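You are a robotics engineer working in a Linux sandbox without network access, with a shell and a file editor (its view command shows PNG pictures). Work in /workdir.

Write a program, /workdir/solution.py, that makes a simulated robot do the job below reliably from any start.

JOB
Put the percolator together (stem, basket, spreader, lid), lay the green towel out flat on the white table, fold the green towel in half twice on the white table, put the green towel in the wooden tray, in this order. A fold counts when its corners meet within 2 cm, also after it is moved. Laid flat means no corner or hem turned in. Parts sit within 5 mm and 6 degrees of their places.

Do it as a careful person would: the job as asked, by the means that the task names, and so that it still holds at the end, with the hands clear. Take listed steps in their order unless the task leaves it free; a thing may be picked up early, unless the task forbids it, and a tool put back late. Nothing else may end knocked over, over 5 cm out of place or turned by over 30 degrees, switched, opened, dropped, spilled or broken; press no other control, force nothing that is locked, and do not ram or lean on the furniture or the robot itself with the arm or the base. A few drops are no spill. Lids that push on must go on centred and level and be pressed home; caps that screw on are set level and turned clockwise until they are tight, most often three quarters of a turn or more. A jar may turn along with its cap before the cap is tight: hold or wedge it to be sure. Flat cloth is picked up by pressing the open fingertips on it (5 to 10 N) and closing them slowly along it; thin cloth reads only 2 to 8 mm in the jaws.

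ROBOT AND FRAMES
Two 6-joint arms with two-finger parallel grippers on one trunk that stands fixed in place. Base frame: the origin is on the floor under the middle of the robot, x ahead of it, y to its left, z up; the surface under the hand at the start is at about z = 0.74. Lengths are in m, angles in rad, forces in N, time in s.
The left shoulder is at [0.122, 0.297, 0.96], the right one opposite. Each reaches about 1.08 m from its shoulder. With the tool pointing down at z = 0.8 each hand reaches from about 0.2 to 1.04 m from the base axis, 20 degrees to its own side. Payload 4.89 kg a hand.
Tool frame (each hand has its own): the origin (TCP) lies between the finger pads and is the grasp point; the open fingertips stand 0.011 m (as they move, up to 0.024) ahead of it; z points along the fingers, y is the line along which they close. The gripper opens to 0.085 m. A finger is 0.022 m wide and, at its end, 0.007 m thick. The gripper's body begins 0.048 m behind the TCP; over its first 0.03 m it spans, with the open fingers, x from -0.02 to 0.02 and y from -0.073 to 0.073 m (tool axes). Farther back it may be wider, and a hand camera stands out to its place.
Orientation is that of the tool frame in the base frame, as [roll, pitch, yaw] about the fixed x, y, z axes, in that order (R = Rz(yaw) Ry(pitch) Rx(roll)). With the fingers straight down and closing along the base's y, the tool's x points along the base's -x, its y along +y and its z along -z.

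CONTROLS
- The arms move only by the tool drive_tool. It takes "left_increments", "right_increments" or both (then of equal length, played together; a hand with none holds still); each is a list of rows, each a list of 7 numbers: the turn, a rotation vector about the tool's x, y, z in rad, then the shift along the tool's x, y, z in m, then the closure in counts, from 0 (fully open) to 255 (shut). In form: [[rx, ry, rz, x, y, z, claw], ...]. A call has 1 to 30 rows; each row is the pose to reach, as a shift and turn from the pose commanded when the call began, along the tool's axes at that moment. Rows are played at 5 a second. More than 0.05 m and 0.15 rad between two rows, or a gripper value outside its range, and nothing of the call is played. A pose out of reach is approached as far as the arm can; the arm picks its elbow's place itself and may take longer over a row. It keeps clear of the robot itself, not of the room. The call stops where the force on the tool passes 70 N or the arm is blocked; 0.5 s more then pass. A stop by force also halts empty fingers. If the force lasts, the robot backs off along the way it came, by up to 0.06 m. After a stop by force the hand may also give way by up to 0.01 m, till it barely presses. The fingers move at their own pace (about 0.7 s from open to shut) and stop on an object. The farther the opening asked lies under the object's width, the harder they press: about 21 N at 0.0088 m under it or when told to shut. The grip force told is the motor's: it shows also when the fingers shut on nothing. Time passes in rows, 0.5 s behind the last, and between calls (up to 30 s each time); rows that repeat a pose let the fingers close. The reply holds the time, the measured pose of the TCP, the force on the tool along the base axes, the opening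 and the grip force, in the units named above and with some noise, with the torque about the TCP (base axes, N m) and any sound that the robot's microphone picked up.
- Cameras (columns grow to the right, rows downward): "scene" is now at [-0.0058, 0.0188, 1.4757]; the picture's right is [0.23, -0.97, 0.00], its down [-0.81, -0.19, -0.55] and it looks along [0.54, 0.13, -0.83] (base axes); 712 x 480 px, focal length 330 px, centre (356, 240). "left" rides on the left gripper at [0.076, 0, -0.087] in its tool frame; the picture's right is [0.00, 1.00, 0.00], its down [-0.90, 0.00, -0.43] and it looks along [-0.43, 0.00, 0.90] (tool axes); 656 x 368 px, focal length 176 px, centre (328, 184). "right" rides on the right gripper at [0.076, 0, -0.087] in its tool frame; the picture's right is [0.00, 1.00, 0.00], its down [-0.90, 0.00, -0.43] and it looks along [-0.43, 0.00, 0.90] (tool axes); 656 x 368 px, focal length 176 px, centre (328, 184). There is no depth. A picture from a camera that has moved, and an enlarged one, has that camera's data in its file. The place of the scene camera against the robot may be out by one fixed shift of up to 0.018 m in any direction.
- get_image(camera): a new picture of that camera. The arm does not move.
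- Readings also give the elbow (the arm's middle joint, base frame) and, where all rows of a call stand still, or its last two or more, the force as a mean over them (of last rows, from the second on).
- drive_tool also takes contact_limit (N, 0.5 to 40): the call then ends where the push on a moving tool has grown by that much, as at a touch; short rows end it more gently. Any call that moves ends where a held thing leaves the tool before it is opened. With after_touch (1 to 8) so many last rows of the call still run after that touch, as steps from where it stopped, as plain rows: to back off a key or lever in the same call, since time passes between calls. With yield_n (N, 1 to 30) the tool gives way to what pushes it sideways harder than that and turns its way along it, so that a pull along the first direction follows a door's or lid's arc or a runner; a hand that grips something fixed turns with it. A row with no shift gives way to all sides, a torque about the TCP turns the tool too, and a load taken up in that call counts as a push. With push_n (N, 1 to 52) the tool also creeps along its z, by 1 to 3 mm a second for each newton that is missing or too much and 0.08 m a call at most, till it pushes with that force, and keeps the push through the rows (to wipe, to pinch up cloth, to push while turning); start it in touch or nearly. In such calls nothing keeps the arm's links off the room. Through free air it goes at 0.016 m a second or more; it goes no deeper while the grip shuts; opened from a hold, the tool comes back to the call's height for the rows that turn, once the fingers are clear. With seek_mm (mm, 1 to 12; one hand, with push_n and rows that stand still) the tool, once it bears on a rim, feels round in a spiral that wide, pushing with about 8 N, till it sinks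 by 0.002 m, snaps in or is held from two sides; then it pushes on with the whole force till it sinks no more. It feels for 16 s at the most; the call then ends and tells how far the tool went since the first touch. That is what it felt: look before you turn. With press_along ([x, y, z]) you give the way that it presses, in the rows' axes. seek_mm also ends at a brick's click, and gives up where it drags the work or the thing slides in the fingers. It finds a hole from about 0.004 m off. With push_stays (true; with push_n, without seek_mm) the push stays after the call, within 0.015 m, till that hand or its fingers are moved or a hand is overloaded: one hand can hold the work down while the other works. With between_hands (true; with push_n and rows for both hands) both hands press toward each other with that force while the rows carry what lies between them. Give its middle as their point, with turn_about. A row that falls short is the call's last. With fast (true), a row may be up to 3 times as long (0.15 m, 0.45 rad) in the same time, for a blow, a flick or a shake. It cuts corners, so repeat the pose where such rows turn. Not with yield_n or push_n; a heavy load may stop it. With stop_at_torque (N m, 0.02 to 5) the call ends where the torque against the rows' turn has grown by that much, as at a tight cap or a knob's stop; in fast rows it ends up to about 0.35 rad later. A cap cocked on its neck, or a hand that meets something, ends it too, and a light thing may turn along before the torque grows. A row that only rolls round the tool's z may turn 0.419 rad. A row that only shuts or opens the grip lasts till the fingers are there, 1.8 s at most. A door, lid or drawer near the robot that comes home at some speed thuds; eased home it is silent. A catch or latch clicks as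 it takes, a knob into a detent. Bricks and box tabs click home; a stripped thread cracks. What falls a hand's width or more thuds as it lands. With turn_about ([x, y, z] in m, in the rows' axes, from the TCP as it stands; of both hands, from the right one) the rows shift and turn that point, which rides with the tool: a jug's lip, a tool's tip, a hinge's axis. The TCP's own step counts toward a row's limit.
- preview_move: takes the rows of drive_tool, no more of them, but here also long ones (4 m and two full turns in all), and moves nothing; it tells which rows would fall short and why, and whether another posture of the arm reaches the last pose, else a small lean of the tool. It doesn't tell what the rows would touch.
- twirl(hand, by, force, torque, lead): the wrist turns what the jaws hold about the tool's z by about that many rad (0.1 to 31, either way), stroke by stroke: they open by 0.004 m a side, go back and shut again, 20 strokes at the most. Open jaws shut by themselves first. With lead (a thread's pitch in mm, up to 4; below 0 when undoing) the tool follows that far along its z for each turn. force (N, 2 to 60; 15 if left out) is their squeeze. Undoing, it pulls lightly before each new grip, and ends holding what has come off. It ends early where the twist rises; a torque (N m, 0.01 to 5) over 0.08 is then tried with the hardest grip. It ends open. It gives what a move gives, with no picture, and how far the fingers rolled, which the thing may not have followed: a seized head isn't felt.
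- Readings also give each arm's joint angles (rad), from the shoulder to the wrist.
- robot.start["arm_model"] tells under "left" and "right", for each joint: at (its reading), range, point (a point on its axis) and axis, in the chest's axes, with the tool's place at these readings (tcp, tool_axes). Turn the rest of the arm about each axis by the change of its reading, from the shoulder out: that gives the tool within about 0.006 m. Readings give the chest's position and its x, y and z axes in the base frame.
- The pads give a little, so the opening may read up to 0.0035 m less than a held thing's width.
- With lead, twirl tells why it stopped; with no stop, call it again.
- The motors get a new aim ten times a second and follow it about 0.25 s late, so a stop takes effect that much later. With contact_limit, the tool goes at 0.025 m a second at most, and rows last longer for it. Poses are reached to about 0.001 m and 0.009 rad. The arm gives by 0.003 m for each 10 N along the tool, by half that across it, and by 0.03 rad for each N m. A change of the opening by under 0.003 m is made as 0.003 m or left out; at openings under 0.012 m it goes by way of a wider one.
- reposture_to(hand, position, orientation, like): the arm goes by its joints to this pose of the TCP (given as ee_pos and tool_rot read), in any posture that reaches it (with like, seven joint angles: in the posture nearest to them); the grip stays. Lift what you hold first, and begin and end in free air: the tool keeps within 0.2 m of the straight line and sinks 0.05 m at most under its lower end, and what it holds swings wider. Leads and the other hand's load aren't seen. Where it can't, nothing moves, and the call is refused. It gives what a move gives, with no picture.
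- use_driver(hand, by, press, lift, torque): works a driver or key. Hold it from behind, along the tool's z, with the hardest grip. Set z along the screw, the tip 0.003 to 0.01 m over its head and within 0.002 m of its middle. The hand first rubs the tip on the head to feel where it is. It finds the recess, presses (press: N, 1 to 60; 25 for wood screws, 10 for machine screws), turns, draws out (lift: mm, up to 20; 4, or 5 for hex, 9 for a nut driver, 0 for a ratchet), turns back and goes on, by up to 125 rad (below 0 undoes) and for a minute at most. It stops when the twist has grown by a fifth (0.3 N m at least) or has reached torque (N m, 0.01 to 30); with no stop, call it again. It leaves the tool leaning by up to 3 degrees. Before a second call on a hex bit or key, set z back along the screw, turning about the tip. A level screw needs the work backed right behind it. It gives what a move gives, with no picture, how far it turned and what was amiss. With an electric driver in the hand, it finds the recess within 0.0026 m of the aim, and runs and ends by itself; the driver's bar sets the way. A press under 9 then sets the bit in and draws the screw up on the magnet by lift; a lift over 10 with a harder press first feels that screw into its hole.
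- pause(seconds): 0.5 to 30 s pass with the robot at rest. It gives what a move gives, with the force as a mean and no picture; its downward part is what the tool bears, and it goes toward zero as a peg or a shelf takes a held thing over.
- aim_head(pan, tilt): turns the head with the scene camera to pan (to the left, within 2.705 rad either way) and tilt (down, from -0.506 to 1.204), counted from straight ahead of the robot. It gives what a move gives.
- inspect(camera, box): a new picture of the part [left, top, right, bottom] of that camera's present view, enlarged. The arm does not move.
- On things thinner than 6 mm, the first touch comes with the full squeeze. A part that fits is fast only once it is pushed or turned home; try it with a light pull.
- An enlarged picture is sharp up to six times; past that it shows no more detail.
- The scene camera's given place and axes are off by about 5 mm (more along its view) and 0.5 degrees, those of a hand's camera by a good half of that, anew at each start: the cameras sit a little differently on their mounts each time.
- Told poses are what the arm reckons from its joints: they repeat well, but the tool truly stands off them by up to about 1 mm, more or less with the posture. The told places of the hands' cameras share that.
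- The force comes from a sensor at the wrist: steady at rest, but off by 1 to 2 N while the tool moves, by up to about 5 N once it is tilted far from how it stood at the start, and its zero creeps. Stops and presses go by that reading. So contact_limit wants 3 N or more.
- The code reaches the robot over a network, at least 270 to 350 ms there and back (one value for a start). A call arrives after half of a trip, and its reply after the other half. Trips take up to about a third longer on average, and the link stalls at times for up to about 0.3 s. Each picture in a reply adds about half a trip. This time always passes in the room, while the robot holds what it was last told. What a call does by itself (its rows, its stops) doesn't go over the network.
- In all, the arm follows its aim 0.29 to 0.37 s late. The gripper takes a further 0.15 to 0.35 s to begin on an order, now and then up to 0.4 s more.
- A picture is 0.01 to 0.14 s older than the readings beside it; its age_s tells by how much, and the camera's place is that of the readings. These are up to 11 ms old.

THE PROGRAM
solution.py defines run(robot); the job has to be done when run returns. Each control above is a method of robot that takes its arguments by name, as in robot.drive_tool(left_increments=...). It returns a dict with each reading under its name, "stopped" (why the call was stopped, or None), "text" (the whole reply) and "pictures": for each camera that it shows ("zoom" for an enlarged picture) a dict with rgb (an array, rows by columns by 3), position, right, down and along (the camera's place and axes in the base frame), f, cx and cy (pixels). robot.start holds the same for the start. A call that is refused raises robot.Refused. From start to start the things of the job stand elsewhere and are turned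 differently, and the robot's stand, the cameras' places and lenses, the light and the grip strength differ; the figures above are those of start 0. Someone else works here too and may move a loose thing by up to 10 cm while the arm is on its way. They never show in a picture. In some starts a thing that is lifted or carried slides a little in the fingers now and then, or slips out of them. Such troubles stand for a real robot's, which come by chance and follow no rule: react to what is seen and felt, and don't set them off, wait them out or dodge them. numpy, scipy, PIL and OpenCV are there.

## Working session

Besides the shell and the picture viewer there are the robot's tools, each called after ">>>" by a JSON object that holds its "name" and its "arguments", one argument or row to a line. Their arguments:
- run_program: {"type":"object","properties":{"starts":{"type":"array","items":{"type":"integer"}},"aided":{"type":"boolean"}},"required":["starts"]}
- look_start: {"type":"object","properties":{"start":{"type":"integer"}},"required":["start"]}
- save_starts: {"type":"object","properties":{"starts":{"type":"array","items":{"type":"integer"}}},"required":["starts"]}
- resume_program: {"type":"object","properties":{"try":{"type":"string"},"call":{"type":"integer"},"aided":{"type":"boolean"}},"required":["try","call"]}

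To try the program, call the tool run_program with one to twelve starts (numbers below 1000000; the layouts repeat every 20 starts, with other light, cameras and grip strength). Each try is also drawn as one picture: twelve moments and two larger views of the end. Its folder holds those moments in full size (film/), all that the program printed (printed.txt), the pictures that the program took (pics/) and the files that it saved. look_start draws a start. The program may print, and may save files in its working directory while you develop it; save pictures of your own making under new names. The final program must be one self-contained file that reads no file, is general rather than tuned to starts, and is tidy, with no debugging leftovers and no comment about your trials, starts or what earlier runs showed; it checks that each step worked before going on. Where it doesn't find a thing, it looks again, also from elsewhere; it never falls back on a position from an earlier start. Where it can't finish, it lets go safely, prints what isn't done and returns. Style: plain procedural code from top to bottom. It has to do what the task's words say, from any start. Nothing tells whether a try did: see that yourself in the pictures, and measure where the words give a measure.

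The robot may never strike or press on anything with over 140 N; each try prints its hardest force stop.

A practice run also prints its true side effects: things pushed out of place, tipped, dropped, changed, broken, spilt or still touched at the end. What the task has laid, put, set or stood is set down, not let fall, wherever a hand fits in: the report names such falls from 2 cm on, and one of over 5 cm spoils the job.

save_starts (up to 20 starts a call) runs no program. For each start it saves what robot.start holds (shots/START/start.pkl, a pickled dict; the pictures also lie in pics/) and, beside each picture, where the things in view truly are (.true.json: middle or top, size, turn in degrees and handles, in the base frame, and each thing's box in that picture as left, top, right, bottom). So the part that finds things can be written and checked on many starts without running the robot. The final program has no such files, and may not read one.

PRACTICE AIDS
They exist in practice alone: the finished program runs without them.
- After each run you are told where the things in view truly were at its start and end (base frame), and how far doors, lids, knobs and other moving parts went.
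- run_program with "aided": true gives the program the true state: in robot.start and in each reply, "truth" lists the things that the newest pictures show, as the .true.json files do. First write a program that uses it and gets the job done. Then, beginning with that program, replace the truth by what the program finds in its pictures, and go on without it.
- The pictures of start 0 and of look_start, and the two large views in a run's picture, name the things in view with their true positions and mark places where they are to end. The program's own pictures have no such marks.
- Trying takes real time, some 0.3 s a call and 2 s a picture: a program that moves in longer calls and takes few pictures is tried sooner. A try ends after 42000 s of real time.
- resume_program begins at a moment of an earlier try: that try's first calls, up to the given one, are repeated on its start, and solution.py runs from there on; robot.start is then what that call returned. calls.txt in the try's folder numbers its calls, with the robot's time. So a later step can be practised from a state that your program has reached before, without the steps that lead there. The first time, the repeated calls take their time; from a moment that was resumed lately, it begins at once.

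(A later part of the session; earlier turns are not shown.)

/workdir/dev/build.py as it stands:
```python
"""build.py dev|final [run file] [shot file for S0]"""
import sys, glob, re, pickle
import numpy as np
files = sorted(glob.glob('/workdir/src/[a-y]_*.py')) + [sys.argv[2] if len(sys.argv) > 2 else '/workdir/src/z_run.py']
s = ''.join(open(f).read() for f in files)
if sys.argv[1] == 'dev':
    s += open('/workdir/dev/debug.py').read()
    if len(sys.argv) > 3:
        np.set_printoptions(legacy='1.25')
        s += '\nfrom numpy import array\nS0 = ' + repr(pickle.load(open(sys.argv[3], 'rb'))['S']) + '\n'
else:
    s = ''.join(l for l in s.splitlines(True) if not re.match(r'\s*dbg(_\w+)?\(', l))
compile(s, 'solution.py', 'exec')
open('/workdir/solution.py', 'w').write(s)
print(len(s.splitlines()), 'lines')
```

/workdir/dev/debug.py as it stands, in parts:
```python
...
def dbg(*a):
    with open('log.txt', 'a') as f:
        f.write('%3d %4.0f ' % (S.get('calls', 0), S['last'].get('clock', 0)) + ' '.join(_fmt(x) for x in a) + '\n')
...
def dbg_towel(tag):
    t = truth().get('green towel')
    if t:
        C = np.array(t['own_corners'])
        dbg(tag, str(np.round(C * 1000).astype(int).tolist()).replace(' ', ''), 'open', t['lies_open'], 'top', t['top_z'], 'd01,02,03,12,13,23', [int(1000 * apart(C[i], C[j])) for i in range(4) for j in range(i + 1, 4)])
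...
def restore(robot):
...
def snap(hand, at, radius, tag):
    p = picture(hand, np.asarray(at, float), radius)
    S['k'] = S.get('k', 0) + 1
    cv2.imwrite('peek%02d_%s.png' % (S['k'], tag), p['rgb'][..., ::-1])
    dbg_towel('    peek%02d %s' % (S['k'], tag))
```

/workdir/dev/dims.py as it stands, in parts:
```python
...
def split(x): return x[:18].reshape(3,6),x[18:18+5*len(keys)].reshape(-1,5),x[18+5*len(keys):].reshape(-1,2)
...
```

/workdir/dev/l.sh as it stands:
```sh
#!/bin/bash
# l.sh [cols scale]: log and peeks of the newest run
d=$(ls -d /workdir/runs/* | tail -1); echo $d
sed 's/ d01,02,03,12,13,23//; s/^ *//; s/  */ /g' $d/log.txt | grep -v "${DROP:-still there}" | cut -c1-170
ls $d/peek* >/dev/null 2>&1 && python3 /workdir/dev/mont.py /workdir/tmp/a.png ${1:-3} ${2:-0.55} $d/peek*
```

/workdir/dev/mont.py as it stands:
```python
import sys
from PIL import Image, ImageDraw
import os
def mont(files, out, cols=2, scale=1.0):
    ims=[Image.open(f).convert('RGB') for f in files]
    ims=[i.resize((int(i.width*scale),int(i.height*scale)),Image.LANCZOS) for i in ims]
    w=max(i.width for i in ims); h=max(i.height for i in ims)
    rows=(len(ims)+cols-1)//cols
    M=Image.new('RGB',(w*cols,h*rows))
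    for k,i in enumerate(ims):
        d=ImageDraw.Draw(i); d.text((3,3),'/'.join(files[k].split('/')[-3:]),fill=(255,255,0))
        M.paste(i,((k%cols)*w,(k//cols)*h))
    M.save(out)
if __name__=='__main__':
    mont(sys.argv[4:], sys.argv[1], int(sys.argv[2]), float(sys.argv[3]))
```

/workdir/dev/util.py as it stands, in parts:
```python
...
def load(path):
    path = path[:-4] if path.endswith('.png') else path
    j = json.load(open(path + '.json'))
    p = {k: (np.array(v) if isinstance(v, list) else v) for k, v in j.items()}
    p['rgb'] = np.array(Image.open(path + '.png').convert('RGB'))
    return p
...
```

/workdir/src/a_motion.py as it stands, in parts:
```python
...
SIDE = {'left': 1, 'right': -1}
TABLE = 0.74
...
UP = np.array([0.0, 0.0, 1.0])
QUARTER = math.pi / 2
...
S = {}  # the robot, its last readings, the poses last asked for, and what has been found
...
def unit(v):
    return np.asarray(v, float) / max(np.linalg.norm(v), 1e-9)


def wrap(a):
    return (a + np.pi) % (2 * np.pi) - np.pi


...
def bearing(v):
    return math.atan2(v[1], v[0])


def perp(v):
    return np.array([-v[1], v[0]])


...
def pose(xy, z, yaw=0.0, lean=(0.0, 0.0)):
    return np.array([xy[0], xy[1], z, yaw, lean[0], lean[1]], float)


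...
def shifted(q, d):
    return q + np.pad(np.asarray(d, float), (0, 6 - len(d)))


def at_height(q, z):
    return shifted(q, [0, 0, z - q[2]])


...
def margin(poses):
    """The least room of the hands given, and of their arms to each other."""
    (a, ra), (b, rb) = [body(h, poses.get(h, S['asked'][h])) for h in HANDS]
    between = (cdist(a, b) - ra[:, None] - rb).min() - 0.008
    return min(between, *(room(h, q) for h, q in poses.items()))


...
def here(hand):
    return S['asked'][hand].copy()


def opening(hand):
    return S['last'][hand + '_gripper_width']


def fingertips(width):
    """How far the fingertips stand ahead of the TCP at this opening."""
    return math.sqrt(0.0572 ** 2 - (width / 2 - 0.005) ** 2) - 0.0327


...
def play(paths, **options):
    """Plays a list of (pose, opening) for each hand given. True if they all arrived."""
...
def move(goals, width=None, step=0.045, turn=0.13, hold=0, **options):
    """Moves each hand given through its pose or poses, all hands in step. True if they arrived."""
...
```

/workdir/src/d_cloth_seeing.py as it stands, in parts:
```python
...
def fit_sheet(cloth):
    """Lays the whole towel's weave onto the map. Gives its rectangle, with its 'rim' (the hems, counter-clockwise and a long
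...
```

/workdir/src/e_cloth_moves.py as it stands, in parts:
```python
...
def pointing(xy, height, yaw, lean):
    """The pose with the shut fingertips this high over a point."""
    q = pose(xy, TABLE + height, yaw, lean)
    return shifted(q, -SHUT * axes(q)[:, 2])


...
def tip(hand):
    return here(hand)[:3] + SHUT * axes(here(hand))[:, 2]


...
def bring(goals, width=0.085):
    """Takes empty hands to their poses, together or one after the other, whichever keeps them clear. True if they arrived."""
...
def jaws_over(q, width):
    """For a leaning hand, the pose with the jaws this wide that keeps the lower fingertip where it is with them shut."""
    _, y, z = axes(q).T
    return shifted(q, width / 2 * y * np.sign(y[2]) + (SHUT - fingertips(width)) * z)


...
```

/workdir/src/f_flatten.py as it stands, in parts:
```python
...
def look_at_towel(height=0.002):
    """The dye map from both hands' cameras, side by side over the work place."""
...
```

View /workdir/tmp/a.png

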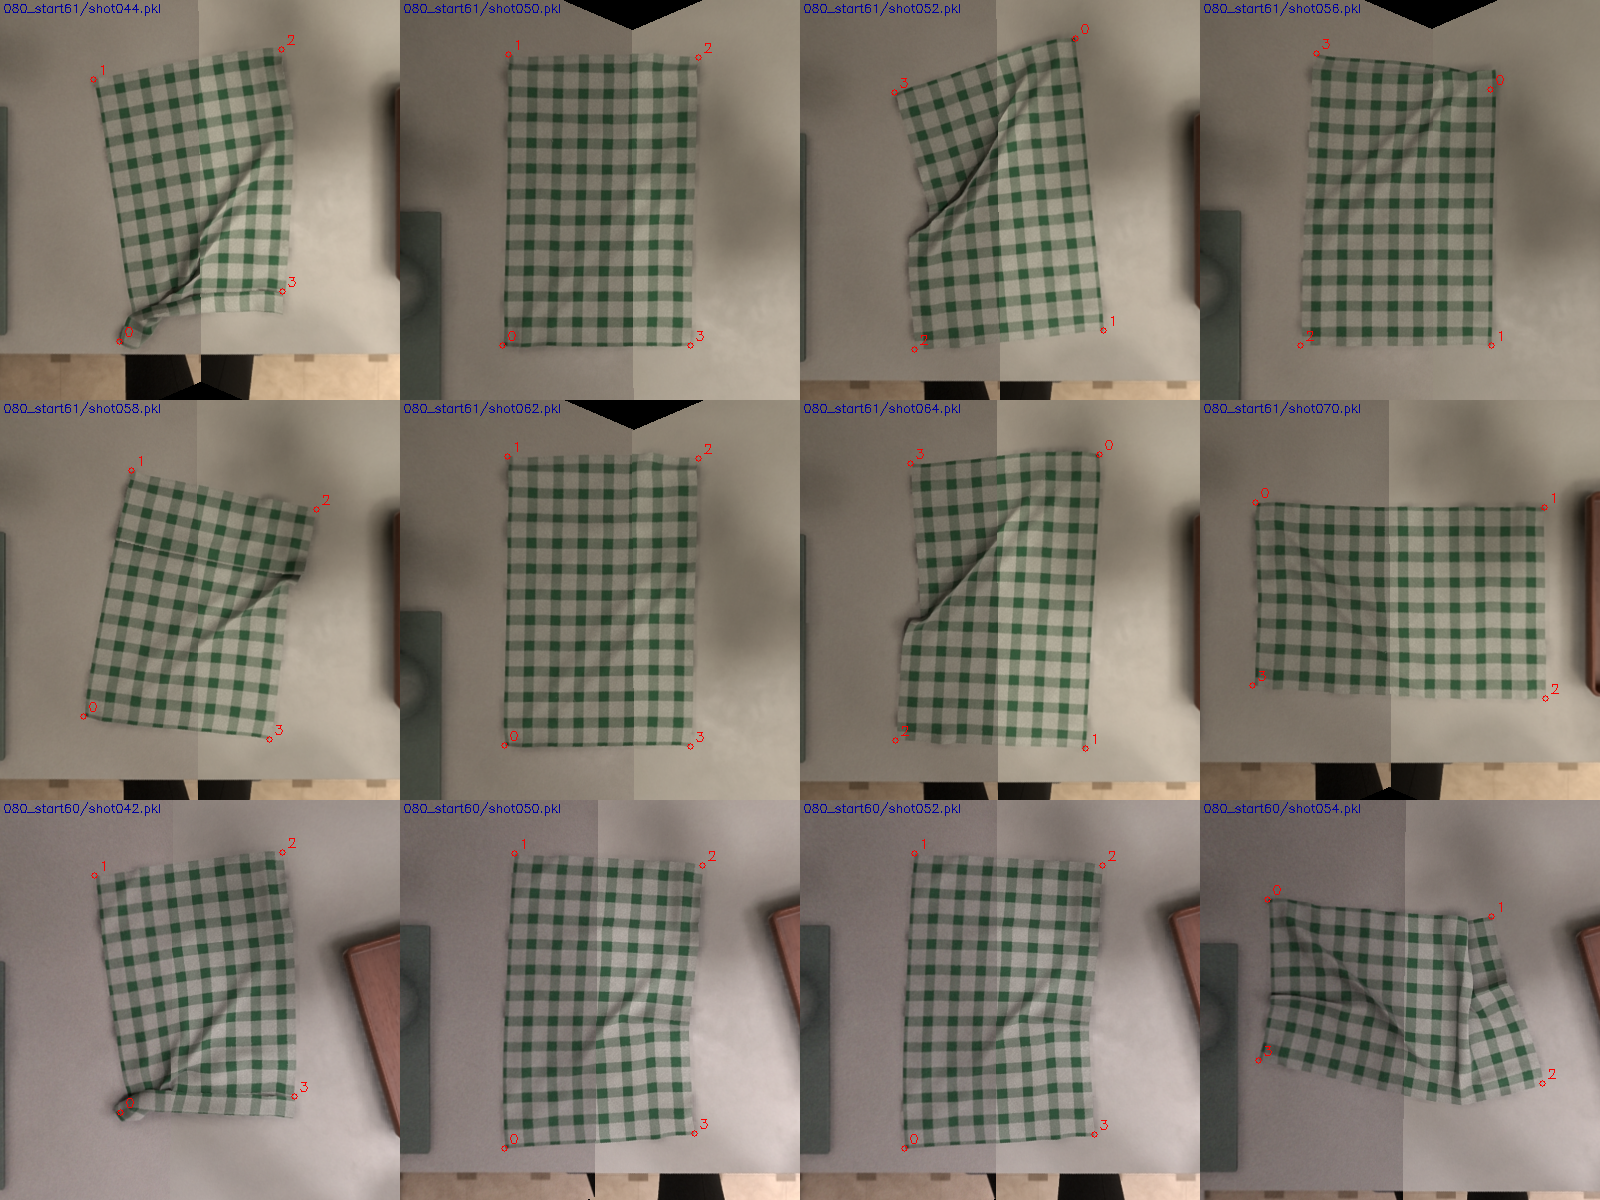

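```bash
cd /workdir && for s in 61 62 64 66 67; do echo == $s; awk '/FLAT/{p=1} /LOOK 0/{p=0} p' runs/080_start$s/log.txt | grep -v "still there 0.9\|hanging\|pinched\|touched\|force on the tool ch\| laid \|tray 0.9\|FOLD -0.0" | sed 's/ d01,02,03,12,13,23//; s/^ *//; s/  */ /g; s/\[\[.*\]\] open//; s/^\([0-9]*\) [0-9]* /\1 /; s/peek.. //' | cut -c1-110 | awk '{printf "%s | ", $0} END{print ""}' | sed 's/| [0-9]* truth/=/g; s/ top 0\.[0-9]*//g; s/\([0-9]* FLAT\)/\n\1/g'; done; grep -B2 "passed\|70 N\|blocked" runs/080_start6[024]/log.txt | cut -c10-260
```

```text
== 61

365 FLAT  0.970 (448 542 284 295 529 454) | 376 lifted  0.050 (6 302 290 297 285 12) | 376 lay 0.101 end [ 0.7 -0.1] way -1.309 margin 0.033 | 388 pack #75 [299. 303. 222. 219.] fill 0.973 =  0.510 (13 305 291 297 284 16) | 388 TURN OVER 0.027 [ 0.6764 -0.0042] 0.252 | 396 shut  0.510 (26 303 290 290 277 16) | 398 down  0.270 (175 188 172 27 23 16) | 405 pack #80 [222. 223. 150. 152.] fill 0.930 =  0.270 (179 189 173 13 10 16) | 418 pack #83 [226. 224. 146. 152.] fill 0.954 =  0.270 (179 189 172 13 11 16) | 418 CARRY -1.576 -1.571 0.112 | 420 still there 0.759 0.870 | 424 shut  0.270 (173 182 166 13 11 16) | 426 in  0.360 (286 299 283 13 10 17) | 431 tray 0.733 [0. 0.] -0.035 | 431 pack #87 [284. 195. 157. 227.] fill 0.954 =  0.360 (281 293 278 13 10 17) | 434 tray 0.733 [0. 0.] 0.000 | 439 lay 0.211 end [ 0.925 -0.2 ] way -0.524 margin 0.035 | 
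== 62

267 FLAT  1.000 (452 543 297 296 539 453) | 278 lifted  0.050 (18 298 295 282 279 3) | 278 lay 0.106 end [ 0.7 -0.08] way -1.309 margin 0.036 | 290 pack #61 [296. 303. 227. 226.] fill 0.963 =  0.500 (25 301 295 286 281 11) | 290 TURN OVER 0.029 [0.6813 0.0188] 0.251 | 301 pack #64 [297. 302. 227. 226.] fill 0.961 =  0.500 (25 301 295 286 281 11) | 301 TURN OVER 0.030 [0.6812 0.0188] 0.254 | 312 pack #67 [297. 302. 226. 225.] fill 0.966 =  0.500 (25 301 295 286 281 11) | 312 TURN OVER 0.030 [0.6809 0.019 ] 0.255 | 323 pack #70 [298. 301. 227. 225.] fill 0.963 =  0.510 (25 301 295 286 281 11) | 323 TURN OVER 0.029 [0.6812 0.019 ] 0.250 | 334 pack #73 [296. 302. 226. 224.] fill 0.968 =  0.500 (25 301 295 286 281 11) | 334 TURN OVER 0.030 [0.6807 0.0189] 0.253 | 345 pack #76 [295. 303. 227. 225.] fill 0.967 =  0.500 (25 301 295 286 281 11) | 
435 FLAT  0.990 (446 533 293 285 530 446) | 446 lifted  0.070 (32 301 287 279 267 33) | 446 lay 0.107 end [ 0.7 -0.08] way -1.309 margin 0.036 | 458 pack #91 [294. 294. 223. 218.] fill 0.965 =  0.490 (11 290 293 287 290 8) | 458 TURN OVER 0.036 [0.6784 0.0157] 0.257 | 460 still there 0.851 0.907 | 469 pack #94 [297. 294. 225. 221.] fill 0.958 =  0.500 (11 290 294 287 291 9) | 469 TURN OVER 0.037 [0.6782 0.0142] 0.263 | 471 still there 0.893 0.905 | 480 pack #97 [298. 294. 225. 221.] fill 0.956 =  0.500 (11 290 294 287 291 9) | 480 TURN OVER 0.038 [0.6775 0.0139] 0.261 | 482 still there 0.889 0.901 | 491 pack #100 [298. 293. 226. 223.] fill 0.951 =  0.500 (11 290 294 287 291 9) | 491 TURN OVER 0.038 [0.6779 0.0145] 0.260 | 493 still there 0.852 0.904 | 502 pack #103 [296. 295. 225. 222.] fill 0.958 =  0.500 (11 290 294 287 291 9) | 502 TURN OVER 0.037 [0.6779 0.0144] 0.260 | 504 still there 0.861 0.907 | 513 pack #106 [298. 294. 226.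 221.] fill 0.955 =  0.500 (11 290 293 287 291 8) | 
630 FLAT  0.990 (448 541 296 289 534 454) | 641 lifted  0.050 (20 299 289 279 269 10) | 641 lay 0.104 end [ 0.7 -0.08] way -1.309 margin 0.034 | 653 pack #125 [293. 305. 223. 224.] fill 0.975 =  0.510 (13 305 295 293 284 12) | 653 TURN OVER 0.031 [0.6785 0.0175] 0.250 | 664 pack #128 [298. 305. 223. 221.] fill 0.973 =  0.510 (14 305 296 293 284 10) | 664 TURN OVER 0.034 [0.6763 0.0153] 0.259 | 675 pack #131 [297. 306. 225. 218.] fill 0.980 =  0.510 (14 305 296 293 284 10) | 675 TURN OVER 0.034 [0.6759 0.0153] 0.257 | 677 still there 0.893 0.898 | 686 pack #134 [298. 306. 224. 217.] fill 0.980 =  0.510 (14 305 298 293 285 10) | 686 TURN OVER 0.034 [0.6763 0.015 ] 0.260 | 697 pack #137 [297. 306. 224. 219.] fill 0.979 =  0.510 (14 305 298 293 285 10) | 697 TURN OVER 0.034 [0.6762 0.0148] 0.261 | 708 pack #140 [298. 306. 224. 218.] fill 0.978 =  0.510 (14 305 298 293 285 10) | 
1122 FLAT  0.950 (449 539 282 279 511 439) | 1133 peek116 lifted  0.080 (29 297 284 270 257 14) | 1133 lay 0.099 end [ 0.675 -0.06 ] way -1.309 margin 0.036 | 1145 pack #187 [299. 306. 222. 223.] fill 0.962 =  0.500 (14 305 290 290 276 16) | 1145 TURN OVER 0.036 [0.6574 0.0386] 0.237 | 1156 pack #190 [299. 306. 222. 223.] fill 0.962 =  0.510 (14 305 290 290 276 16) | 1156 TURN OVER 0.037 [0.6577 0.0387] 0.238 | 1167 pack #193 [299. 304. 224. 223.] fill 0.956 =  0.510 (14 305 290 290 276 16) | 1167 TURN OVER 0.036 [0.6577 0.0378] 0.233 | 1170 stopped: stopped in row 3 (right hand): the force on the tool passed its limit at 70 N (the readings are  | 1178 pack #196 [298. 305. 224. 223.] fill 0.960 =  0.510 (14 305 290 290 276 16) | 1178 TURN OVER 0.036 [0.6576 0.0379] 0.232 | 1189 pack #199 [298. 305. 224. 224.] fill 0.958 =  0.510 (14 305 290 290 276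 16) | 1189 TURN OVER 0.036 [0.6575 0.038 ] 0.233 | 1200 pack #202 [299. 306. 223. 224.] fill 0.956 =  0.510 (14 305 290 290 276 16) | 1201 END (fold the towel twice put the towel in the tray) | 1201 real time 8461 | 
== 64

317 FLAT  0.990 (452 540 287 291 525 442) | 327 lifted  0.050 (30 294 288 282 276 8) | 327 lay 0.050 end [ 0.675 -0.12 ] way -1.309 margin 0.037 | 338 pack #83 [294. 302. 226. 221.] fill 0.970 =  0.500 (30 299 288 277 266 10) | 338 TURN OVER 0.048 [ 0.6524 -0.0241] 0.267 | 340 still there 0.896 0.928 | 346 shut  0.490 (30 292 278 270 256 15) | 348 down  0.260 (31 42 33 38 27 10) | 355 pack #88 [231. 228. 151. 153.] fill 0.956 =  0.270 (31 24 22 29 19 9) | 368 pack #91 [229. 227. 151. 154.] fill 0.949 =  0.270 (31 24 22 29 19 10) | 368 CARRY -1.358 -1.361 0.112 | 374 shut  0.260 (30 24 22 28 19 9) | 375 in  0.260 (30 24 22 28 19 9) | 381 pack #96 [228. 228. 151. 154.] fill 0.942 =  0.270 (31 24 22 29 19 10) | 381 CARRY -1.345 -1.361 0.112 | 387 shut  0.260 (31 24 22 28 19 9) | 388 in  0.260 (31 24 22 28 19 9) | 394 pack #101 [229. 225. 151. 153.] fill 0.946 =  0.260 (31 24 22 29 19 10) | 394 CARRY -1.339 -1.361 0.112 | 400 shut  0.260 (31 24 22 29 19 10) | 401 in  0.260 (31 24 22 29 19 10) | 407 pack #106 [229. 229. 152. 153.] fill 0.939 =  0.260 (30 24 22 28 19 9) | 407 CARRY -1.332 -1.361 0.112 | 413 shut  0.260 (31 24 22 28 19 9) | 414 in  0.260 (31 24 22 28 19 9) | 420 pack #111 [229. 229. 151. 153.] fill 0.941 =  0.270 (31 24 22 29 19 10) | 
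== 66

197 FLAT  1.000 (453 538 288 295 535 449) | 197 FOLD -0.160 0.013 [0.5955 0.191 ] | 207 lifted  0.050 (6 296 289 290 283 7) | 207 lay 0.109 end [0.65 0. ] way 4.712 margin 0.027 | 218 pack #53 [298. 300. 220. 222.] fill 0.986 =  0.510 (6 299 293 296 290 6) | 218 TURN OVER 0.032 [0.651 0.098] -0.010 | 227 shut  0.500 (2 290 285 290 285 5) | 229 down  0.260 (2 35 34 33 32 5) | 236 pack #58 [226. 227. 146. 148.] fill 0.952 =  0.260 (4 7 6 3 6 5) | 249 pack #61 [226. 228. 146. 148.] fill 0.954 =  0.270 (5 8 7 4 6 5) | 249 CARRY -1.990 -1.990 0.062 | 255 shut  0.260 (5 8 7 3 6 5) | 256 in  0.260 (5 8 7 3 6 5) | 262 pack #66 [226. 229. 147. 147.] fill 0.943 =  0.260 (6 8 7 3 5 5) | 262 CARRY -1.982 -1.990 0.062 | 268 shut  0.260 (5 8 7 3 6 5) | 269 in  0.260 (5 8 7 3 6 5) | 275 pack #71 [225. 229. 147. 147.] fill 0.940 =  0.260 (6 8 7 3 5 5) | 275 CARRY -1.969 -1.990 0.062 | 281 shut  0.260 (5 9 8 4 6 5) | 282 in  0.260 (5 9 8 4 6 5) | 288 pack #76 [224. 229. 147. 148.] fill 0.944 =  0.260 (6 9 8 4 5 5) | 288 CARRY -1.957 -1.990 0.062 | 294 shut  0.260 (6 9 8 3 6 6) | 295 in  0.260 (6 9 8 3 6 6) | 301 pack #81 [225. 230. 146. 147.] fill 0.943 =  0.260 (6 8 7 3 5 5) | 
382 FLAT  0.980 (447 545 288 295 527 452) | 393 lifted  0.110 (54 335 291 287 241 52) | 393 lay 0.078 end [ 0.625 -0.02 ] way 4.712 margin 0.030 | 404 pack #96 [308. 346. 222. 227.] fill 0.943 =  0.540 (62 346 296 294 241 55) | 
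565 FLAT  0.990 (445 543 288 286 523 453) | 576 lifted  0.070 (26 305 291 282 270 31) | 576 lay 0.076 end [ 0.625 -0.02 ] way 4.712 margin 0.026 | 587 pack #119 [294. 312. 222. 224.] fill 0.990 =  0.520 (21 312 292 294 274 29) | 
== 67

328 FLAT  0.990 (447 539 296 294 539 456) | 338 lifted  0.050 (6 299 294 294 289 5) | 338 lay 0.108 end [0.65 0. ] way 4.712 margin 0.027 | 349 pack #83 [294. 298. 222. 225.] fill 0.975 =  0.510 (5 300 293 296 289 8) | 349 TURN OVER 0.036 [0.6466 0.0981] -0.013 | 358 shut  0.500 (6 292 288 287 284 6) | 360 down  0.250 (5 40 33 42 35 7) | 367 pack #88 [228. 228. 144. 146.] fill 0.984 =  0.260 (6 8 7 14 13 2) | 380 pack #91 [229. 227. 147. 149.] fill 0.955 =  0.260 (6 7 7 13 13 2) | 380 CARRY -1.419 -1.431 0.112 | 386 shut  0.260 (5 6 6 11 12 2) | 387 in  0.260 (5 6 6 11 12 2) | 393 pack #96 [228. 227. 147. 148.] fill 0.950 =  0.260 (5 7 6 12 12 2) | 393 CARRY -1.394 -1.431 0.112 | 399 shut  0.250 (5 7 6 12 12 2) | 400 in  0.250 (5 7 6 12 12 2) | 406 pack #101 [227. 227. 149. 149.] fill 0.944 =  0.260 (5 5 7 11 12 3) | 406 CARRY -1.377 -1.431 0.112 | 412 shut  0.250 (5 6 7 11 12 2) | 413 in  0.250 (5 6 7 11 12 2) | 419 pack #106 [227. 227. 149. 148.] fill 0.948 =  0.260 (5 6 7 11 12 2) | 419 CARRY -1.363 -1.431 0.112 | 425 shut  0.250 (5 6 7 11 12 2) | 426 in  0.250 (5 6 7 11 12 2) | 432 pack #111 [227. 227. 149. 148.] fill 0.952 =  0.260 (5 6 6 11 12 3) | 
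555 FLAT  0.990 (447 538 294 292 535 451) | 566 lifted  0.060 (21 300 291 292 285 35) | 566 lay 0.078 end [0.65 0. ] way 4.712 margin 0.028 | 577 pack #130 [292. 302. 222. 220.] fill 0.981 =  0.510 (9 306 297 297 288 13) | 577 TURN OVER 0.031 [0.653 0.102] 0.003 | 586 shut  0.500 (12 299 290 290 281 13) | 588 down  0.250 (10 44 39 40 33 13) | 595 pack #135 [226. 224. 140. 150.] fill 0.973 =  0.250 (19 12 9 27 14 14) | 608 pack #138 [230. 229. 141. 149.] fill 0.943 =  0.260 (20 12 10 26 14 14) | 608 CARRY -1.485 -1.466 0.106 | 614 shut  0.250 (21 11 9 27 15 14) | 616 in  0.260 (24 17 6 39 24 16) | 621 tray 0.706 [0. 0.] 0.000 | 621 pack #142 [225. 228. 143. 157.] fill 0.963 =  0.270 (24 18 6 40 24 17) | 622 END () | 622 real time 4028 | 
start60/log.txt-355  880   slide -0.160 [ 0.78    0.1727 -4.714 ] (0.780 0.173 -4.714) (0.780 0.173 -6.283) (0.550 0.163 -6.283) hands [0.719  0.3206 0.7653 0.7846] [0.841  0.0248 0.7653 0.7846]
start60/log.txt-362  900   slide -0.100 [ 0.55    0.1627 -6.2832] (0.550 0.163 -6.283) (0.367 0.163 -6.283) (0.550 0.163 -6.283) hands [0.5883 0.2551 0.7653 0.    ] [0.5117 0.0703 0.7653 0.    ]
start60/log.txt:367  913   stopped: stopped in row 21 (left hand): the force on the tool passed its limit at 101 N (the readings are from after the stop); the commanded pose is now the m 0.134 0.004

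start62/log.txt-1167 2868 TURN OVER 0.036 [0.6577 0.0378] 0.233
start62/log.txt-1169 2875   still there 0.936 0.913
start62/log.txt:1170 2877   stopped: stopped in row 3 (right hand): the force on the tool passed its limit at 70 N (the readings are from after the stop); the commanded pose is now the me 0.006 0.008

start64/log.txt-710 1720   slide -0.130 [ 0.78    0.0356 -3.1035] (0.780 0.036 -3.103) (0.780 0.036 -1.571) (0.627 0.046 -1.571) hands [ 0.9242  0.1324  0.7653 -0.7663] [ 0.6335 -0.0012  0.7653 -0.7663]
start64/log.txt-717 1740   slide -0.130 [ 0.6275  0.0456 -1.5708] (0.627 0.046 -1.571) (0.388 0.046 -1.571) (0.627 0.046 -1.571) hands [0.6575 0.2056 0.7653 0.    ] [ 0.6575 -0.1144  0.7653  0.    ]
start64/log.txt:722 1754   stopped: stopped in row 20 (left hand): the force on the tool passed its limit at 70 N (the readings are from after the stop); the commanded pose is now the me 0.182 0.003

start64/log.txt-750 1823   slide -0.130 [ 0.78    0.0356 -3.0784] (0.780 0.036 -3.078) (0.780 0.036 -1.571) (0.627 0.046 -1.571) hands [ 0.9218  0.136   0.7653 -0.7538] [ 0.6344 -0.0049  0.7653 -0.7538]
start64/log.txt-757 1842   slide -0.130 [ 0.6275  0.0456 -1.5708] (0.627 0.046 -1.571) (0.388 0.046 -1.571) (0.627 0.046 -1.571) hands [0.6575 0.2056 0.7653 0.    ] [ 0.6575 -0.1144  0.7653  0.    ]
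start64/log.txt:762 1855   stopped: stopped in row 21 (left hand): the force on the tool passed its limit at 91 N (the readings are from after the stop); the commanded pose is now the me 0.176 0.004
```

```bash
cd /workdir && for s in 61 62 63 64 65 66 67; do echo -n "$s: "; grep -A1 touched runs/080_start$s/log.txt | grep -v '^--' | sed 's/^ *//; s/  */ /g; s/^\([0-9]*\) [0-9]* touched/\1/; s/^.*pinched (right \[[^]]*\]/>/; s/00\([ )]\)/\1/g' | head -16 | tr '\n' ' '; echo; done; sed -n '366,368p' runs/080_start60/calls.txt | cut -c1-300; sed -n '721,723p' runs/080_start64/calls.txt | cut -c1-300; grep -h "calibrated right\|furniture" runs/080_start6[2346]/log.txt | cut -c1-260
```

```text
61: 392 -0.003 (1.7 1.0 1.2) > 0.0020 34) 422 -0.002 (2.5 1.5 0.5) > 0.0017 34) 
62: 294 0.008 (0.5 0.3 0.9) > 0.00 31) 305 0.008 (0.5 0.1 2.1) > 0.00 33) 316 0.008 (-0.3 0.0 1.0) > 0.00 34) 327 0.008 (-0.1 0.3 1.7) > 0.00 33) 338 0.008 (0.0 0.2 0.7) > 0.00 33) 462 0.007 (0.3 -0.1 0.6) > 0.00 33) 473 0.009 (-0.4 0.4 3.4) > 0.00 32) 484 0.009 (-0.5 0.7 1.8) > 0.00 33) 
63: 221 -0.002 (1.1 1.8 -0.3) > 0.0020 25) 251 -0.002 (1.9 2.5 0.3) > 0.0027 25) 
64: 342 -0.003 (-1.4 1.1 1.4) > 0.0020 45) 372 -0.003 (-1.0 0.6 1.4) > 0.00 35) 385 -0.003 (-1.3 0.8 2.0) > 0.00 36) 398 -0.003 (-2.0 0.8 2.0) > 0.00 36) 411 -0.003 (-0.8 -0.1 1.5) > 0.00 34) 
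65: 247 -0.003 (-1.0 0.5 2.9) > 0.0024 38) 277 -0.002 (-0.9 0.1 2.6) > 0.0021 38) 
66: 223 -0.002 (2.0 -3.1 2.5) > 0.0020 22) 253 -0.002 (2.3 -3.2 2.1) > 0.00 18) 266 -0.002 (2.3 -3.4 2.0) > 0.00 16) 279 -0.002 (2.5 -3.2 2.2) > 0.00 16) 292 -0.002 (2.6 -2.7 2.4) > 0.00 18) 
67: 354 -0.004 (0.7 -1.3 3.9) > 0.0024 44) 384 -0.002 (0.9 -1.5 1.1) > 0.00 35) 397 -0.002 (-0.3 -1.2 2.0) > 0.00 34) 410 -0.002 (0.7 -1.5 1.0) > 0.00 36) 423 -0.002 (0.6 -1.6 0.9) > 0.00 36) 582 -0.002 (-0.2 -2.0 0.6) > 0.0024 44) 612 -0.002 (0.4 -1.3 1.1) > 0.0036 44) 
366 908.1 s drive_tool
367 913.1 s drive_tool
368 914.5 s drive_tool
721 1749.3 s drive_tool
722 1754.1 s drive_tool
723 1755.5 s drive_tool
  3    2 furniture (table 0.536 [0.6775 0.0925] 0.000 err [ 2. -3.]) (board 0.624 [0.4775 0.4945] 0.000 err ?) (tray 0.951 [ 0.4975 -0.3135] 0.105 err [-1.  3.])
 13   23 calibrated right [ 0.0007 -0.0027  0.      0.      0.     -0.0052 -0.0004  0.0013  0.0044  0.0024 -0.0024 -0.0011] 0.165
 34   60 furniture (table 0.625 [0.6775 0.0975] 0.000 err [2. 3.]) (board 0.630 [0.4735 0.4955] 0.000 err [-2.  1.]) (tray 0.944 [ 0.4975 -0.3125] 0.105 err [-1.  4.])
  3    3 furniture (table 0.436 [0.7775 0.1975] 0.000 err [2. 3.]) (board 0.543 [0.5735 0.5955] 0.000 err ?) (tray 0.938 [ 0.6375 -0.2165] -0.419 err [-6.  5.])
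 13   24 calibrated right [ 0.0061 -0.0049  0.      0.      0.     -0.0262 -0.0038  0.0032 -0.0009 -0.0019  0.0002  0.0001] 0.195
 34   63 furniture (table 0.456 [0.7775 0.1975] 0.000 err [2. 3.]) (board 0.562 [0.5735 0.5915] 0.000 err [-2. -3.]) (tray 0.943 [ 0.6415 -0.2205] -0.471 err [-2.  2.])
  3    2 furniture (table 0.373 [0.7775 0.0525] 0.000 err [2. 8.]) (board 0.614 [0.5735 0.4505] 0.000 err ?) (tray 0.906 [ 0.5935 -0.3655] 0.209 err [-4.  8.])
 13   24 calibrated right [ 0.0033 -0.0079  0.      0.      0.     -0.0129 -0.0006  0.0039 -0.0041 -0.0007  0.0005  0.0004] 0.211
 34   62 furniture (table 0.417 [0.7775 0.0475] 0.000 err [2. 3.]) (board 0.634 [0.5735 0.4455] 0.000 err [-2.  1.]) (tray 0.911 [ 0.5975 -0.3705] 0.209 err [0. 3.])
  3    2 furniture (table 0.419 [0.7275 0.1475] 0.000 err [2. 3.]) (board 0.640 [0.5275 0.5455] 0.000 err ?) (tray 0.937 [ 0.5275 -0.2505] -0.419 err [-1.  3.])
 13   23 calibrated right [ 0.0013 -0.0035  0.      0.      0.     -0.0126  0.0006  0.0004 -0.0008 -0.003  -0.0032 -0.0006] 0.213
 34   62 furniture (table 0.454 [0.7275 0.1425] 0.000 err [ 2. -2.]) (board 0.647 [0.5235 0.5445] 0.000 err [-2. -1.]) (tray 0.948 [ 0.5275 -0.2515] -0.419 err [-1.  2.])
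```

```bash
cd /workdir && python3 dev/mont.py tmp/a.png 3 0.7 $(ls runs/080_start66/peek*shut* | head -2) $(ls runs/080_start63/peek*shut* | head -2) $(ls runs/080_start63/peek*_in* | head -1) $(ls runs/080_start65/peek*shut* | head -1)
```

```text
(no output)
```

View /workdir/tmp/a.png

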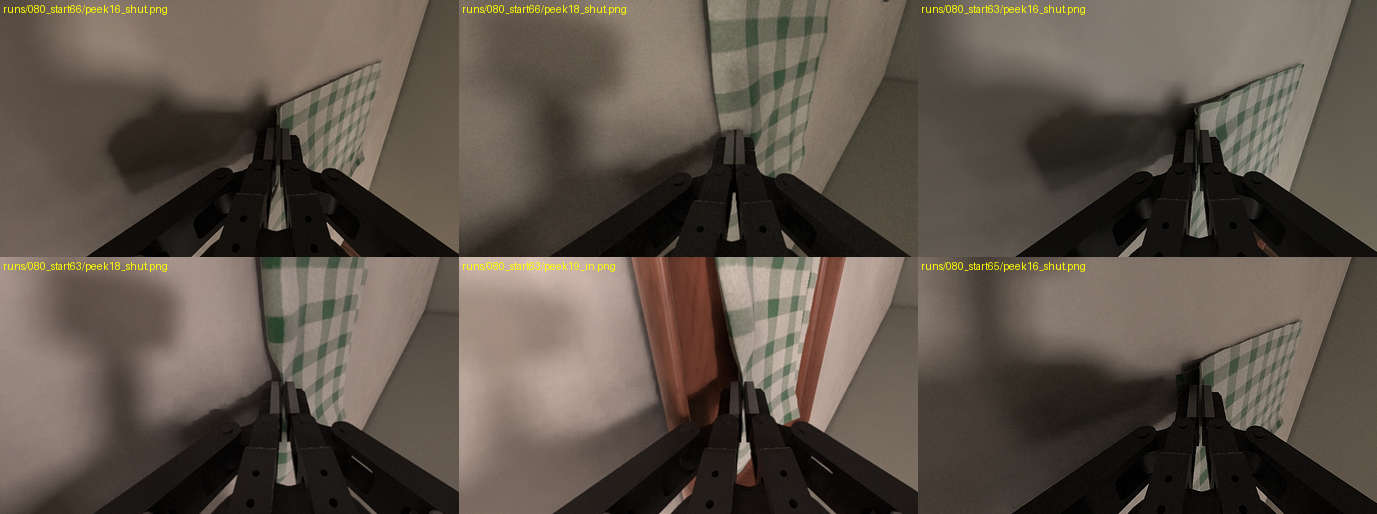

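```bash
cd /workdir && cat > dev/release_stats.py <<'EOF'
import re,glob,numpy as np
for f in sorted(glob.glob('/workdir/runs/080_*/log.txt'))+sorted(glob.glob('/workdir/runs/061_*/log.txt')):
    L=open(f).read().split('\n')
    for i,l in enumerate(L):
        m=re.search(r'by hem ([\d.]+) ([\d.]+)',l)
        if not m or float(m[1])<0.5: continue
        j=next((k for k in range(i,len(L)) if 'LOOK' in L[k]),None)
        if j is None: continue
        lays=[x for x in L[i:j] if ' lay ' in x]
        if len(lays)!=1 or any('taut' in x for x in L[i:j]): continue
        e=re.search(r'end \[(.*?)\] way (\S+)',lays[0]); end=np.array(e[1].split(),float); way=float(e[2])
        import pickle
        n=int(re.search(r'#(\d+)',L[j])[1]); t=pickle.load(open(f.replace('log.txt','shot%03d.pkl'%n),'rb'))['truth']['green towel']
        C=np.array(t['own_corners']); u=np.array([np.cos(way),np.sin(way)]); v=np.array([-u[1],u[0]])
        P=np.column_stack([(C[:,:2]-end)@u,(C[:,:2]-end)@v,C[:,2]-0.74]); P=P[np.argsort(-P[:,0])]
        P=np.vstack([P[:2][np.argsort(P[:2,1])],P[2:][np.argsort(P[2:,1])]])
        print(f[14:25],n,m[1],m[2],'way %.1f'%way,str((P*1000).round().astype(int).tolist()).replace(' ',''),t['lies_open'])
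EOF
python3 dev/release_stats.py
```

```text
080_start60 49 0.868 0.301 way -3.1 [[42,-144,2],[32,142,1],[-408,-134,1],[-404,158,1]] 0.96
080_start60 59 0.807 0.301 way -3.1 [[-3,-151,1],[-113,98,1],[-384,-10,4],[-278,264,1]] 0.79
080_start60 65 0.877 0.301 way 0.0 [[39,-137,4],[37,128,1],[-406,-137,1],[-405,153,7]] 0.93
080_start60 71 0.898 0.301 way 0.0 [[-11,-141,1],[45,136,1],[-405,-134,7],[-405,153,9]] 0.94
080_start60 87 0.897 0.301 way 0.0 [[31,-127,1],[15,154,1],[-406,-122,1],[-375,158,1]] 0.92
080_start61 51 0.886 0.301 way 0.0 [[40,-151,2],[44,144,3],[-406,-138,1],[-407,153,4]] 0.99
080_start61 57 0.871 0.301 way 0.0 [[-11,-139,1],[44,132,1],[-408,-140,4],[-408,156,1]] 0.95
080_start61 63 0.857 0.301 way -0.0 [[37,-149,1],[41,146,3],[-409,-137,1],[-407,151,1]] 0.99
080_start61 110 0.874 0.459 way -0.0 [[-20,-223,2],[1,224,1],[-252,-228,3],[-213,194,1]] 0.88
080_start61 120 0.870 0.459 way 0.0 [[-17,-224,2],[4,230,1],[-251,-228,4],[-213,193,1]] 0.9
080_start62 49 0.829 0.301 way -3.1 [[44,-145,4],[39,145,1],[-391,-121,1],[-405,157,1]] 0.98
080_start62 163 0.755 0.459 way -0.0 [[24,-188,15],[-20,212,1],[-174,-136,7],[-211,164,1]] 0.75
080_start62 169 0.766 0.301 way -0.0 [[38,-144,1],[7,101,1],[-391,-80,1],[-364,172,1]] 0.91
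080_start62 179 0.906 0.459 way -0.0 [[-9,-211,1],[38,218,1],[-249,-235,1],[-249,216,9]] 0.89
080_start64 75 0.878 0.301 way -3.1 [[47,-145,2],[41,136,1],[-406,-132,12],[-401,158,1]] 0.99
080_start64 138 0.891 0.301 way 0.0 [[27,-129,1],[39,146,1],[-404,-149,1],[-399,134,3]] 0.97
080_start64 148 0.830 0.459 way 0.0 [[-37,-218,2],[15,207,1],[-212,-230,5],[-251,215,1]] 0.83
080_start64 154 0.684 0.459 way 0.0 [[-16,-222,1],[6,206,1],[-174,-246,3],[-250,194,1]] 0.8
080_start66 103 0.625 0.301 way 2.4 [[-580,-40,12],[-594,-16,37],[-611,-31,6],[-629,38,1]] 0.12
080_start66 142 0.867 0.301 way 0.0 [[45,-128,2],[25,153,1],[-407,-151,12],[-402,134,1]] 0.96
080_start66 148 0.875 0.459 way -3.4 [[218,-76,2],[146,135,1],[-208,-216,7],[-264,-18,1]] 0.73
080_start66 152 0.850 0.459 way 0.0 [[40,-217,1],[-8,199,1],[-251,-216,3],[-238,239,9]] 0.89
080_start67 69 0.713 0.301 way -3.1 [[-22,-144,3],[17,148,10],[-356,-164,1],[-375,128,1]] 0.88
080_start67 75 0.879 0.301 way -0.0 [[47,-143,1],[-22,139,2],[-407,-147,1],[-406,147,2]] 0.97
061_start50 70 0.881 0.301 way -3.1 [[41,-135,1],[28,130,1],[-407,-127,1],[-406,162,1]] 0.94
```

```bash
cd /workdir && cat > dev/r5.py <<'EOF'


def take_edges(grips, lean=0.75, deep=0.024, run=0.07):
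    """grips: for each hand the point on the edge, the way inward, and the way along the edge toward that point."""
    def ridge(h, w):
        at, inward, along = grips[h]
        yaws = wrap(bearing(along) + QUARTER * np.array([-1, 1]))
        return max((pose(at + 0.016 * inward - (run + 0.0225 - w / 2) * along, TABLE + fingertips(0.085) + 0.005, yaw) for yaw in yaws), key=lambda q: -abs(q[3] + SIDE[h] * QUARTER))

    def under(h, s, d, w):
        at, inward, along = grips[h]
        return jaws_over(pointing(at + d * inward - s * along, 0.0075, YAW[h](bearing(inward)), lean * inward), w)
    bring({h: at_height(ridge(h, 0.085), TABLE + 0.09) for h in grips})
    move({h: ridge(h, 0.085) for h in grips}, step=0.03)
    move({h: here(h) for h in grips}, hold=4, push_n=6)
    play({h: [(at_height(ridge(h, w), here(h)[2]), w) for w in (*np.linspace(0.085, 0.045, 8), 0.045, 0.045)] for h in grips}, push_n=6)
    dbg('ridged', [(opening(h), here(h)[2]) for h in grips])
    for h in grips:
        snap(h, tip(h), 0.09, 'ridge')
    move({h: shifted(here(h), 0.06 * UP) for h in grips}, step=0.015)
    dbg('room', margin({h: under(h, run, -0.02, 0.06) for h in grips}))
    move({h: [shifted(under(h, run, -0.03, 0.06), 0.05 * UP), under(h, run, -0.02, 0.06)] for h in grips}, width=0.06, step=0.02)
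    for h in grips:
        snap(h, tip(h), 0.09, 'before')
    steps = [(run, -0.02, 0.06), (run, deep, 0.06), (run / 2, deep, 0.05), (0, deep, 0.03)]
    for a, b in zip(steps, steps[1:]):
        play({h: [(under(h, *k), k[2]) for k in np.linspace(a, b, 6)] for h in grips})
        if b != steps[2]:
            for h in grips:
                snap(h, tip(h), 0.09, 'in')
    play({h: [(under(h, 0, deep, w), w) for w in (0.022, 0.015, 0, 0)] for h in grips})
    for h in grips:
        snap(h, tip(h), 0.09, 'shut')
    dbg('held', [(opening(h), tip(h)) for h in grips])


YAW = {'left': lambda b: b + QUARTER - np.pi * (b + QUARTER > 0.3), 'right': lambda b: b - QUARTER + np.pi * (b - QUARTER < 0.3)}


def run(robot):
    restore(robot)
    cloth = look_at_towel()
    sheet = fit_sheet(cloth)
    dbg_towel('flat')
    C = sheet['rim'][:, 0]
    C = np.roll(C, -np.argmin(C.sum(1)), 0)
    nr, fr, fl, nl = C
    ur, ul = unit(fr - nr), unit(fl - nl)
    dbg(C.ravel(), S['pot'], S['tray']['at'])
    take_edges({'left': (nl + 0.018 * ul, -perp(ul), -ul), 'right': (nr + 0.018 * ur, perp(ur), -ur)})
EOF
python3 dev/build.py dev dev/r5.py runs/047_start31/shot027.pkl
```

```text
1868 lines
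```

>>> {"name": "resume_program", "arguments": {
  "try": "050_start31",
  "call": 139,
  "aided": true
}}

```text
start 31: the program ran to its end; ended at 336 s after 17 calls; force stops 0; side effects: none; picture: runs/081_start31/film.png
truly, at the start (base frame, m): pump stem middle [0.588, 0.564, 0.811], turned 146.0 degrees; coffee basket middle [0.442, 0.565, 0.769], turned -5.0 degrees; spreader disc middle [0.322, 0.584, 0.755], turned 170.0 degrees; percolator lid middle [0.329, 0.338, 0.767], turned 93.0 degrees; green towel middle [0.491, 0.155, 0.757], its own corners [[0.467, 0.282, 0.741], [0.403, 0.184, 0.741], [0.571, 0.094, 0.741], [0.537, 0.273, 0.741]], 31% lying open; white table top [0.625, 0.045, 0.74], turned -90.0 degrees; linen tray top [0.472, -0.373, 0.745], turned -104.0 degrees; percolator pot middle [0.495, 0.385, 0.814], turned -90.0 degrees; draining board middle [0.425, 0.445, 0.744], turned -90.0 degrees
truly, at the end (base frame, m): pump stem middle [0.588, 0.564, 0.811], turned 146.0 degrees; coffee basket middle [0.442, 0.565, 0.769], turned -5.0 degrees; spreader disc middle [0.322, 0.584, 0.755], turned 170.0 degrees; percolator lid middle [0.329, 0.338, 0.767], turned 93.0 degrees; green towel middle [0.529, 0.044, 0.742], its own corners [[0.761, -0.092, 0.743], [0.309, -0.107, 0.742], [0.312, 0.185, 0.741], [0.742, 0.197, 0.741]], 97% lying open; white table top [0.625, 0.045, 0.74], turned -90.0 degrees; linen tray top [0.472, -0.373, 0.745], turned -104.0 degrees; percolator pot middle [0.495, 0.385, 0.814], turned -90.0 degrees; draining board middle [0.425, 0.445, 0.744], turned -90.0 degrees; wooden tray middle [0.472, -0.373, 0.754], turned -104.0 degrees
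^
Refused: row 1 steps farther than a row can; nothing moved
```

```bash
cd /workdir && dev/l.sh 4 0.6
```

```text
/workdir/runs/081_start31
6 313 sheet c1: 2 z 3 b0.04 h0.04 s 5 | c0: 2 z 3 b0.02 h0.10 s15 | c3: 4 z 1 b0.21 h0.10 s 8 | c2: 4 z 1 b0.02 h0.03 s15 | 0.980 0.750
6 313 flat [[763,-91,743],[310,-113,743],[293,177,741],[743,196,741]] open 0.980 top 0.750 (453 541 287 290 531 450)
6 313 [ 0.3118 -0.1119 0.765 -0.0919 0.7464 0.1927 0.2959 0.1734] [ 0.4849 0.3852 0.749 0. 0. -0. ] [ 0.4715 -0.3705]
10 328 ridged ((0.045 0.764) (0.045 0.763))
11 328 peek01 ridge [[761,-92,743],[350,-110,745],[334,182,741],[742,197,741]] open 0.910 top 0.771 (411 507 289 292 497 408)
12 328 peek02 ridge [[761,-92,743],[350,-110,745],[334,182,741],[742,197,741]] open 0.910 top 0.771 (411 507 289 292 497 408)
13 331 stopped: stopped in row 3 (right hand): the held thing left the tool; the commanded pose is now the measured one 0.025 0.005
13 331 room -0.028
14 334 stopped: short right hand out of reach, approached as far as the arm can: row 14 (row 14: joint 6 at its end (1 is at the shoulder); short by 0.004 m and 0.122 0.0
15 334 peek03 before [[761,-92,743],[309,-107,742],[312,185,741],[742,197,741]] open 0.970 top 0.755 (452 527 289 292 529 430)
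16 334 peek04 before [[761,-92,743],[309,-107,742],[312,185,741],[742,197,741]] open 0.970 top 0.755 (452 527 289 292 529 430)
16 334 real time 726
```

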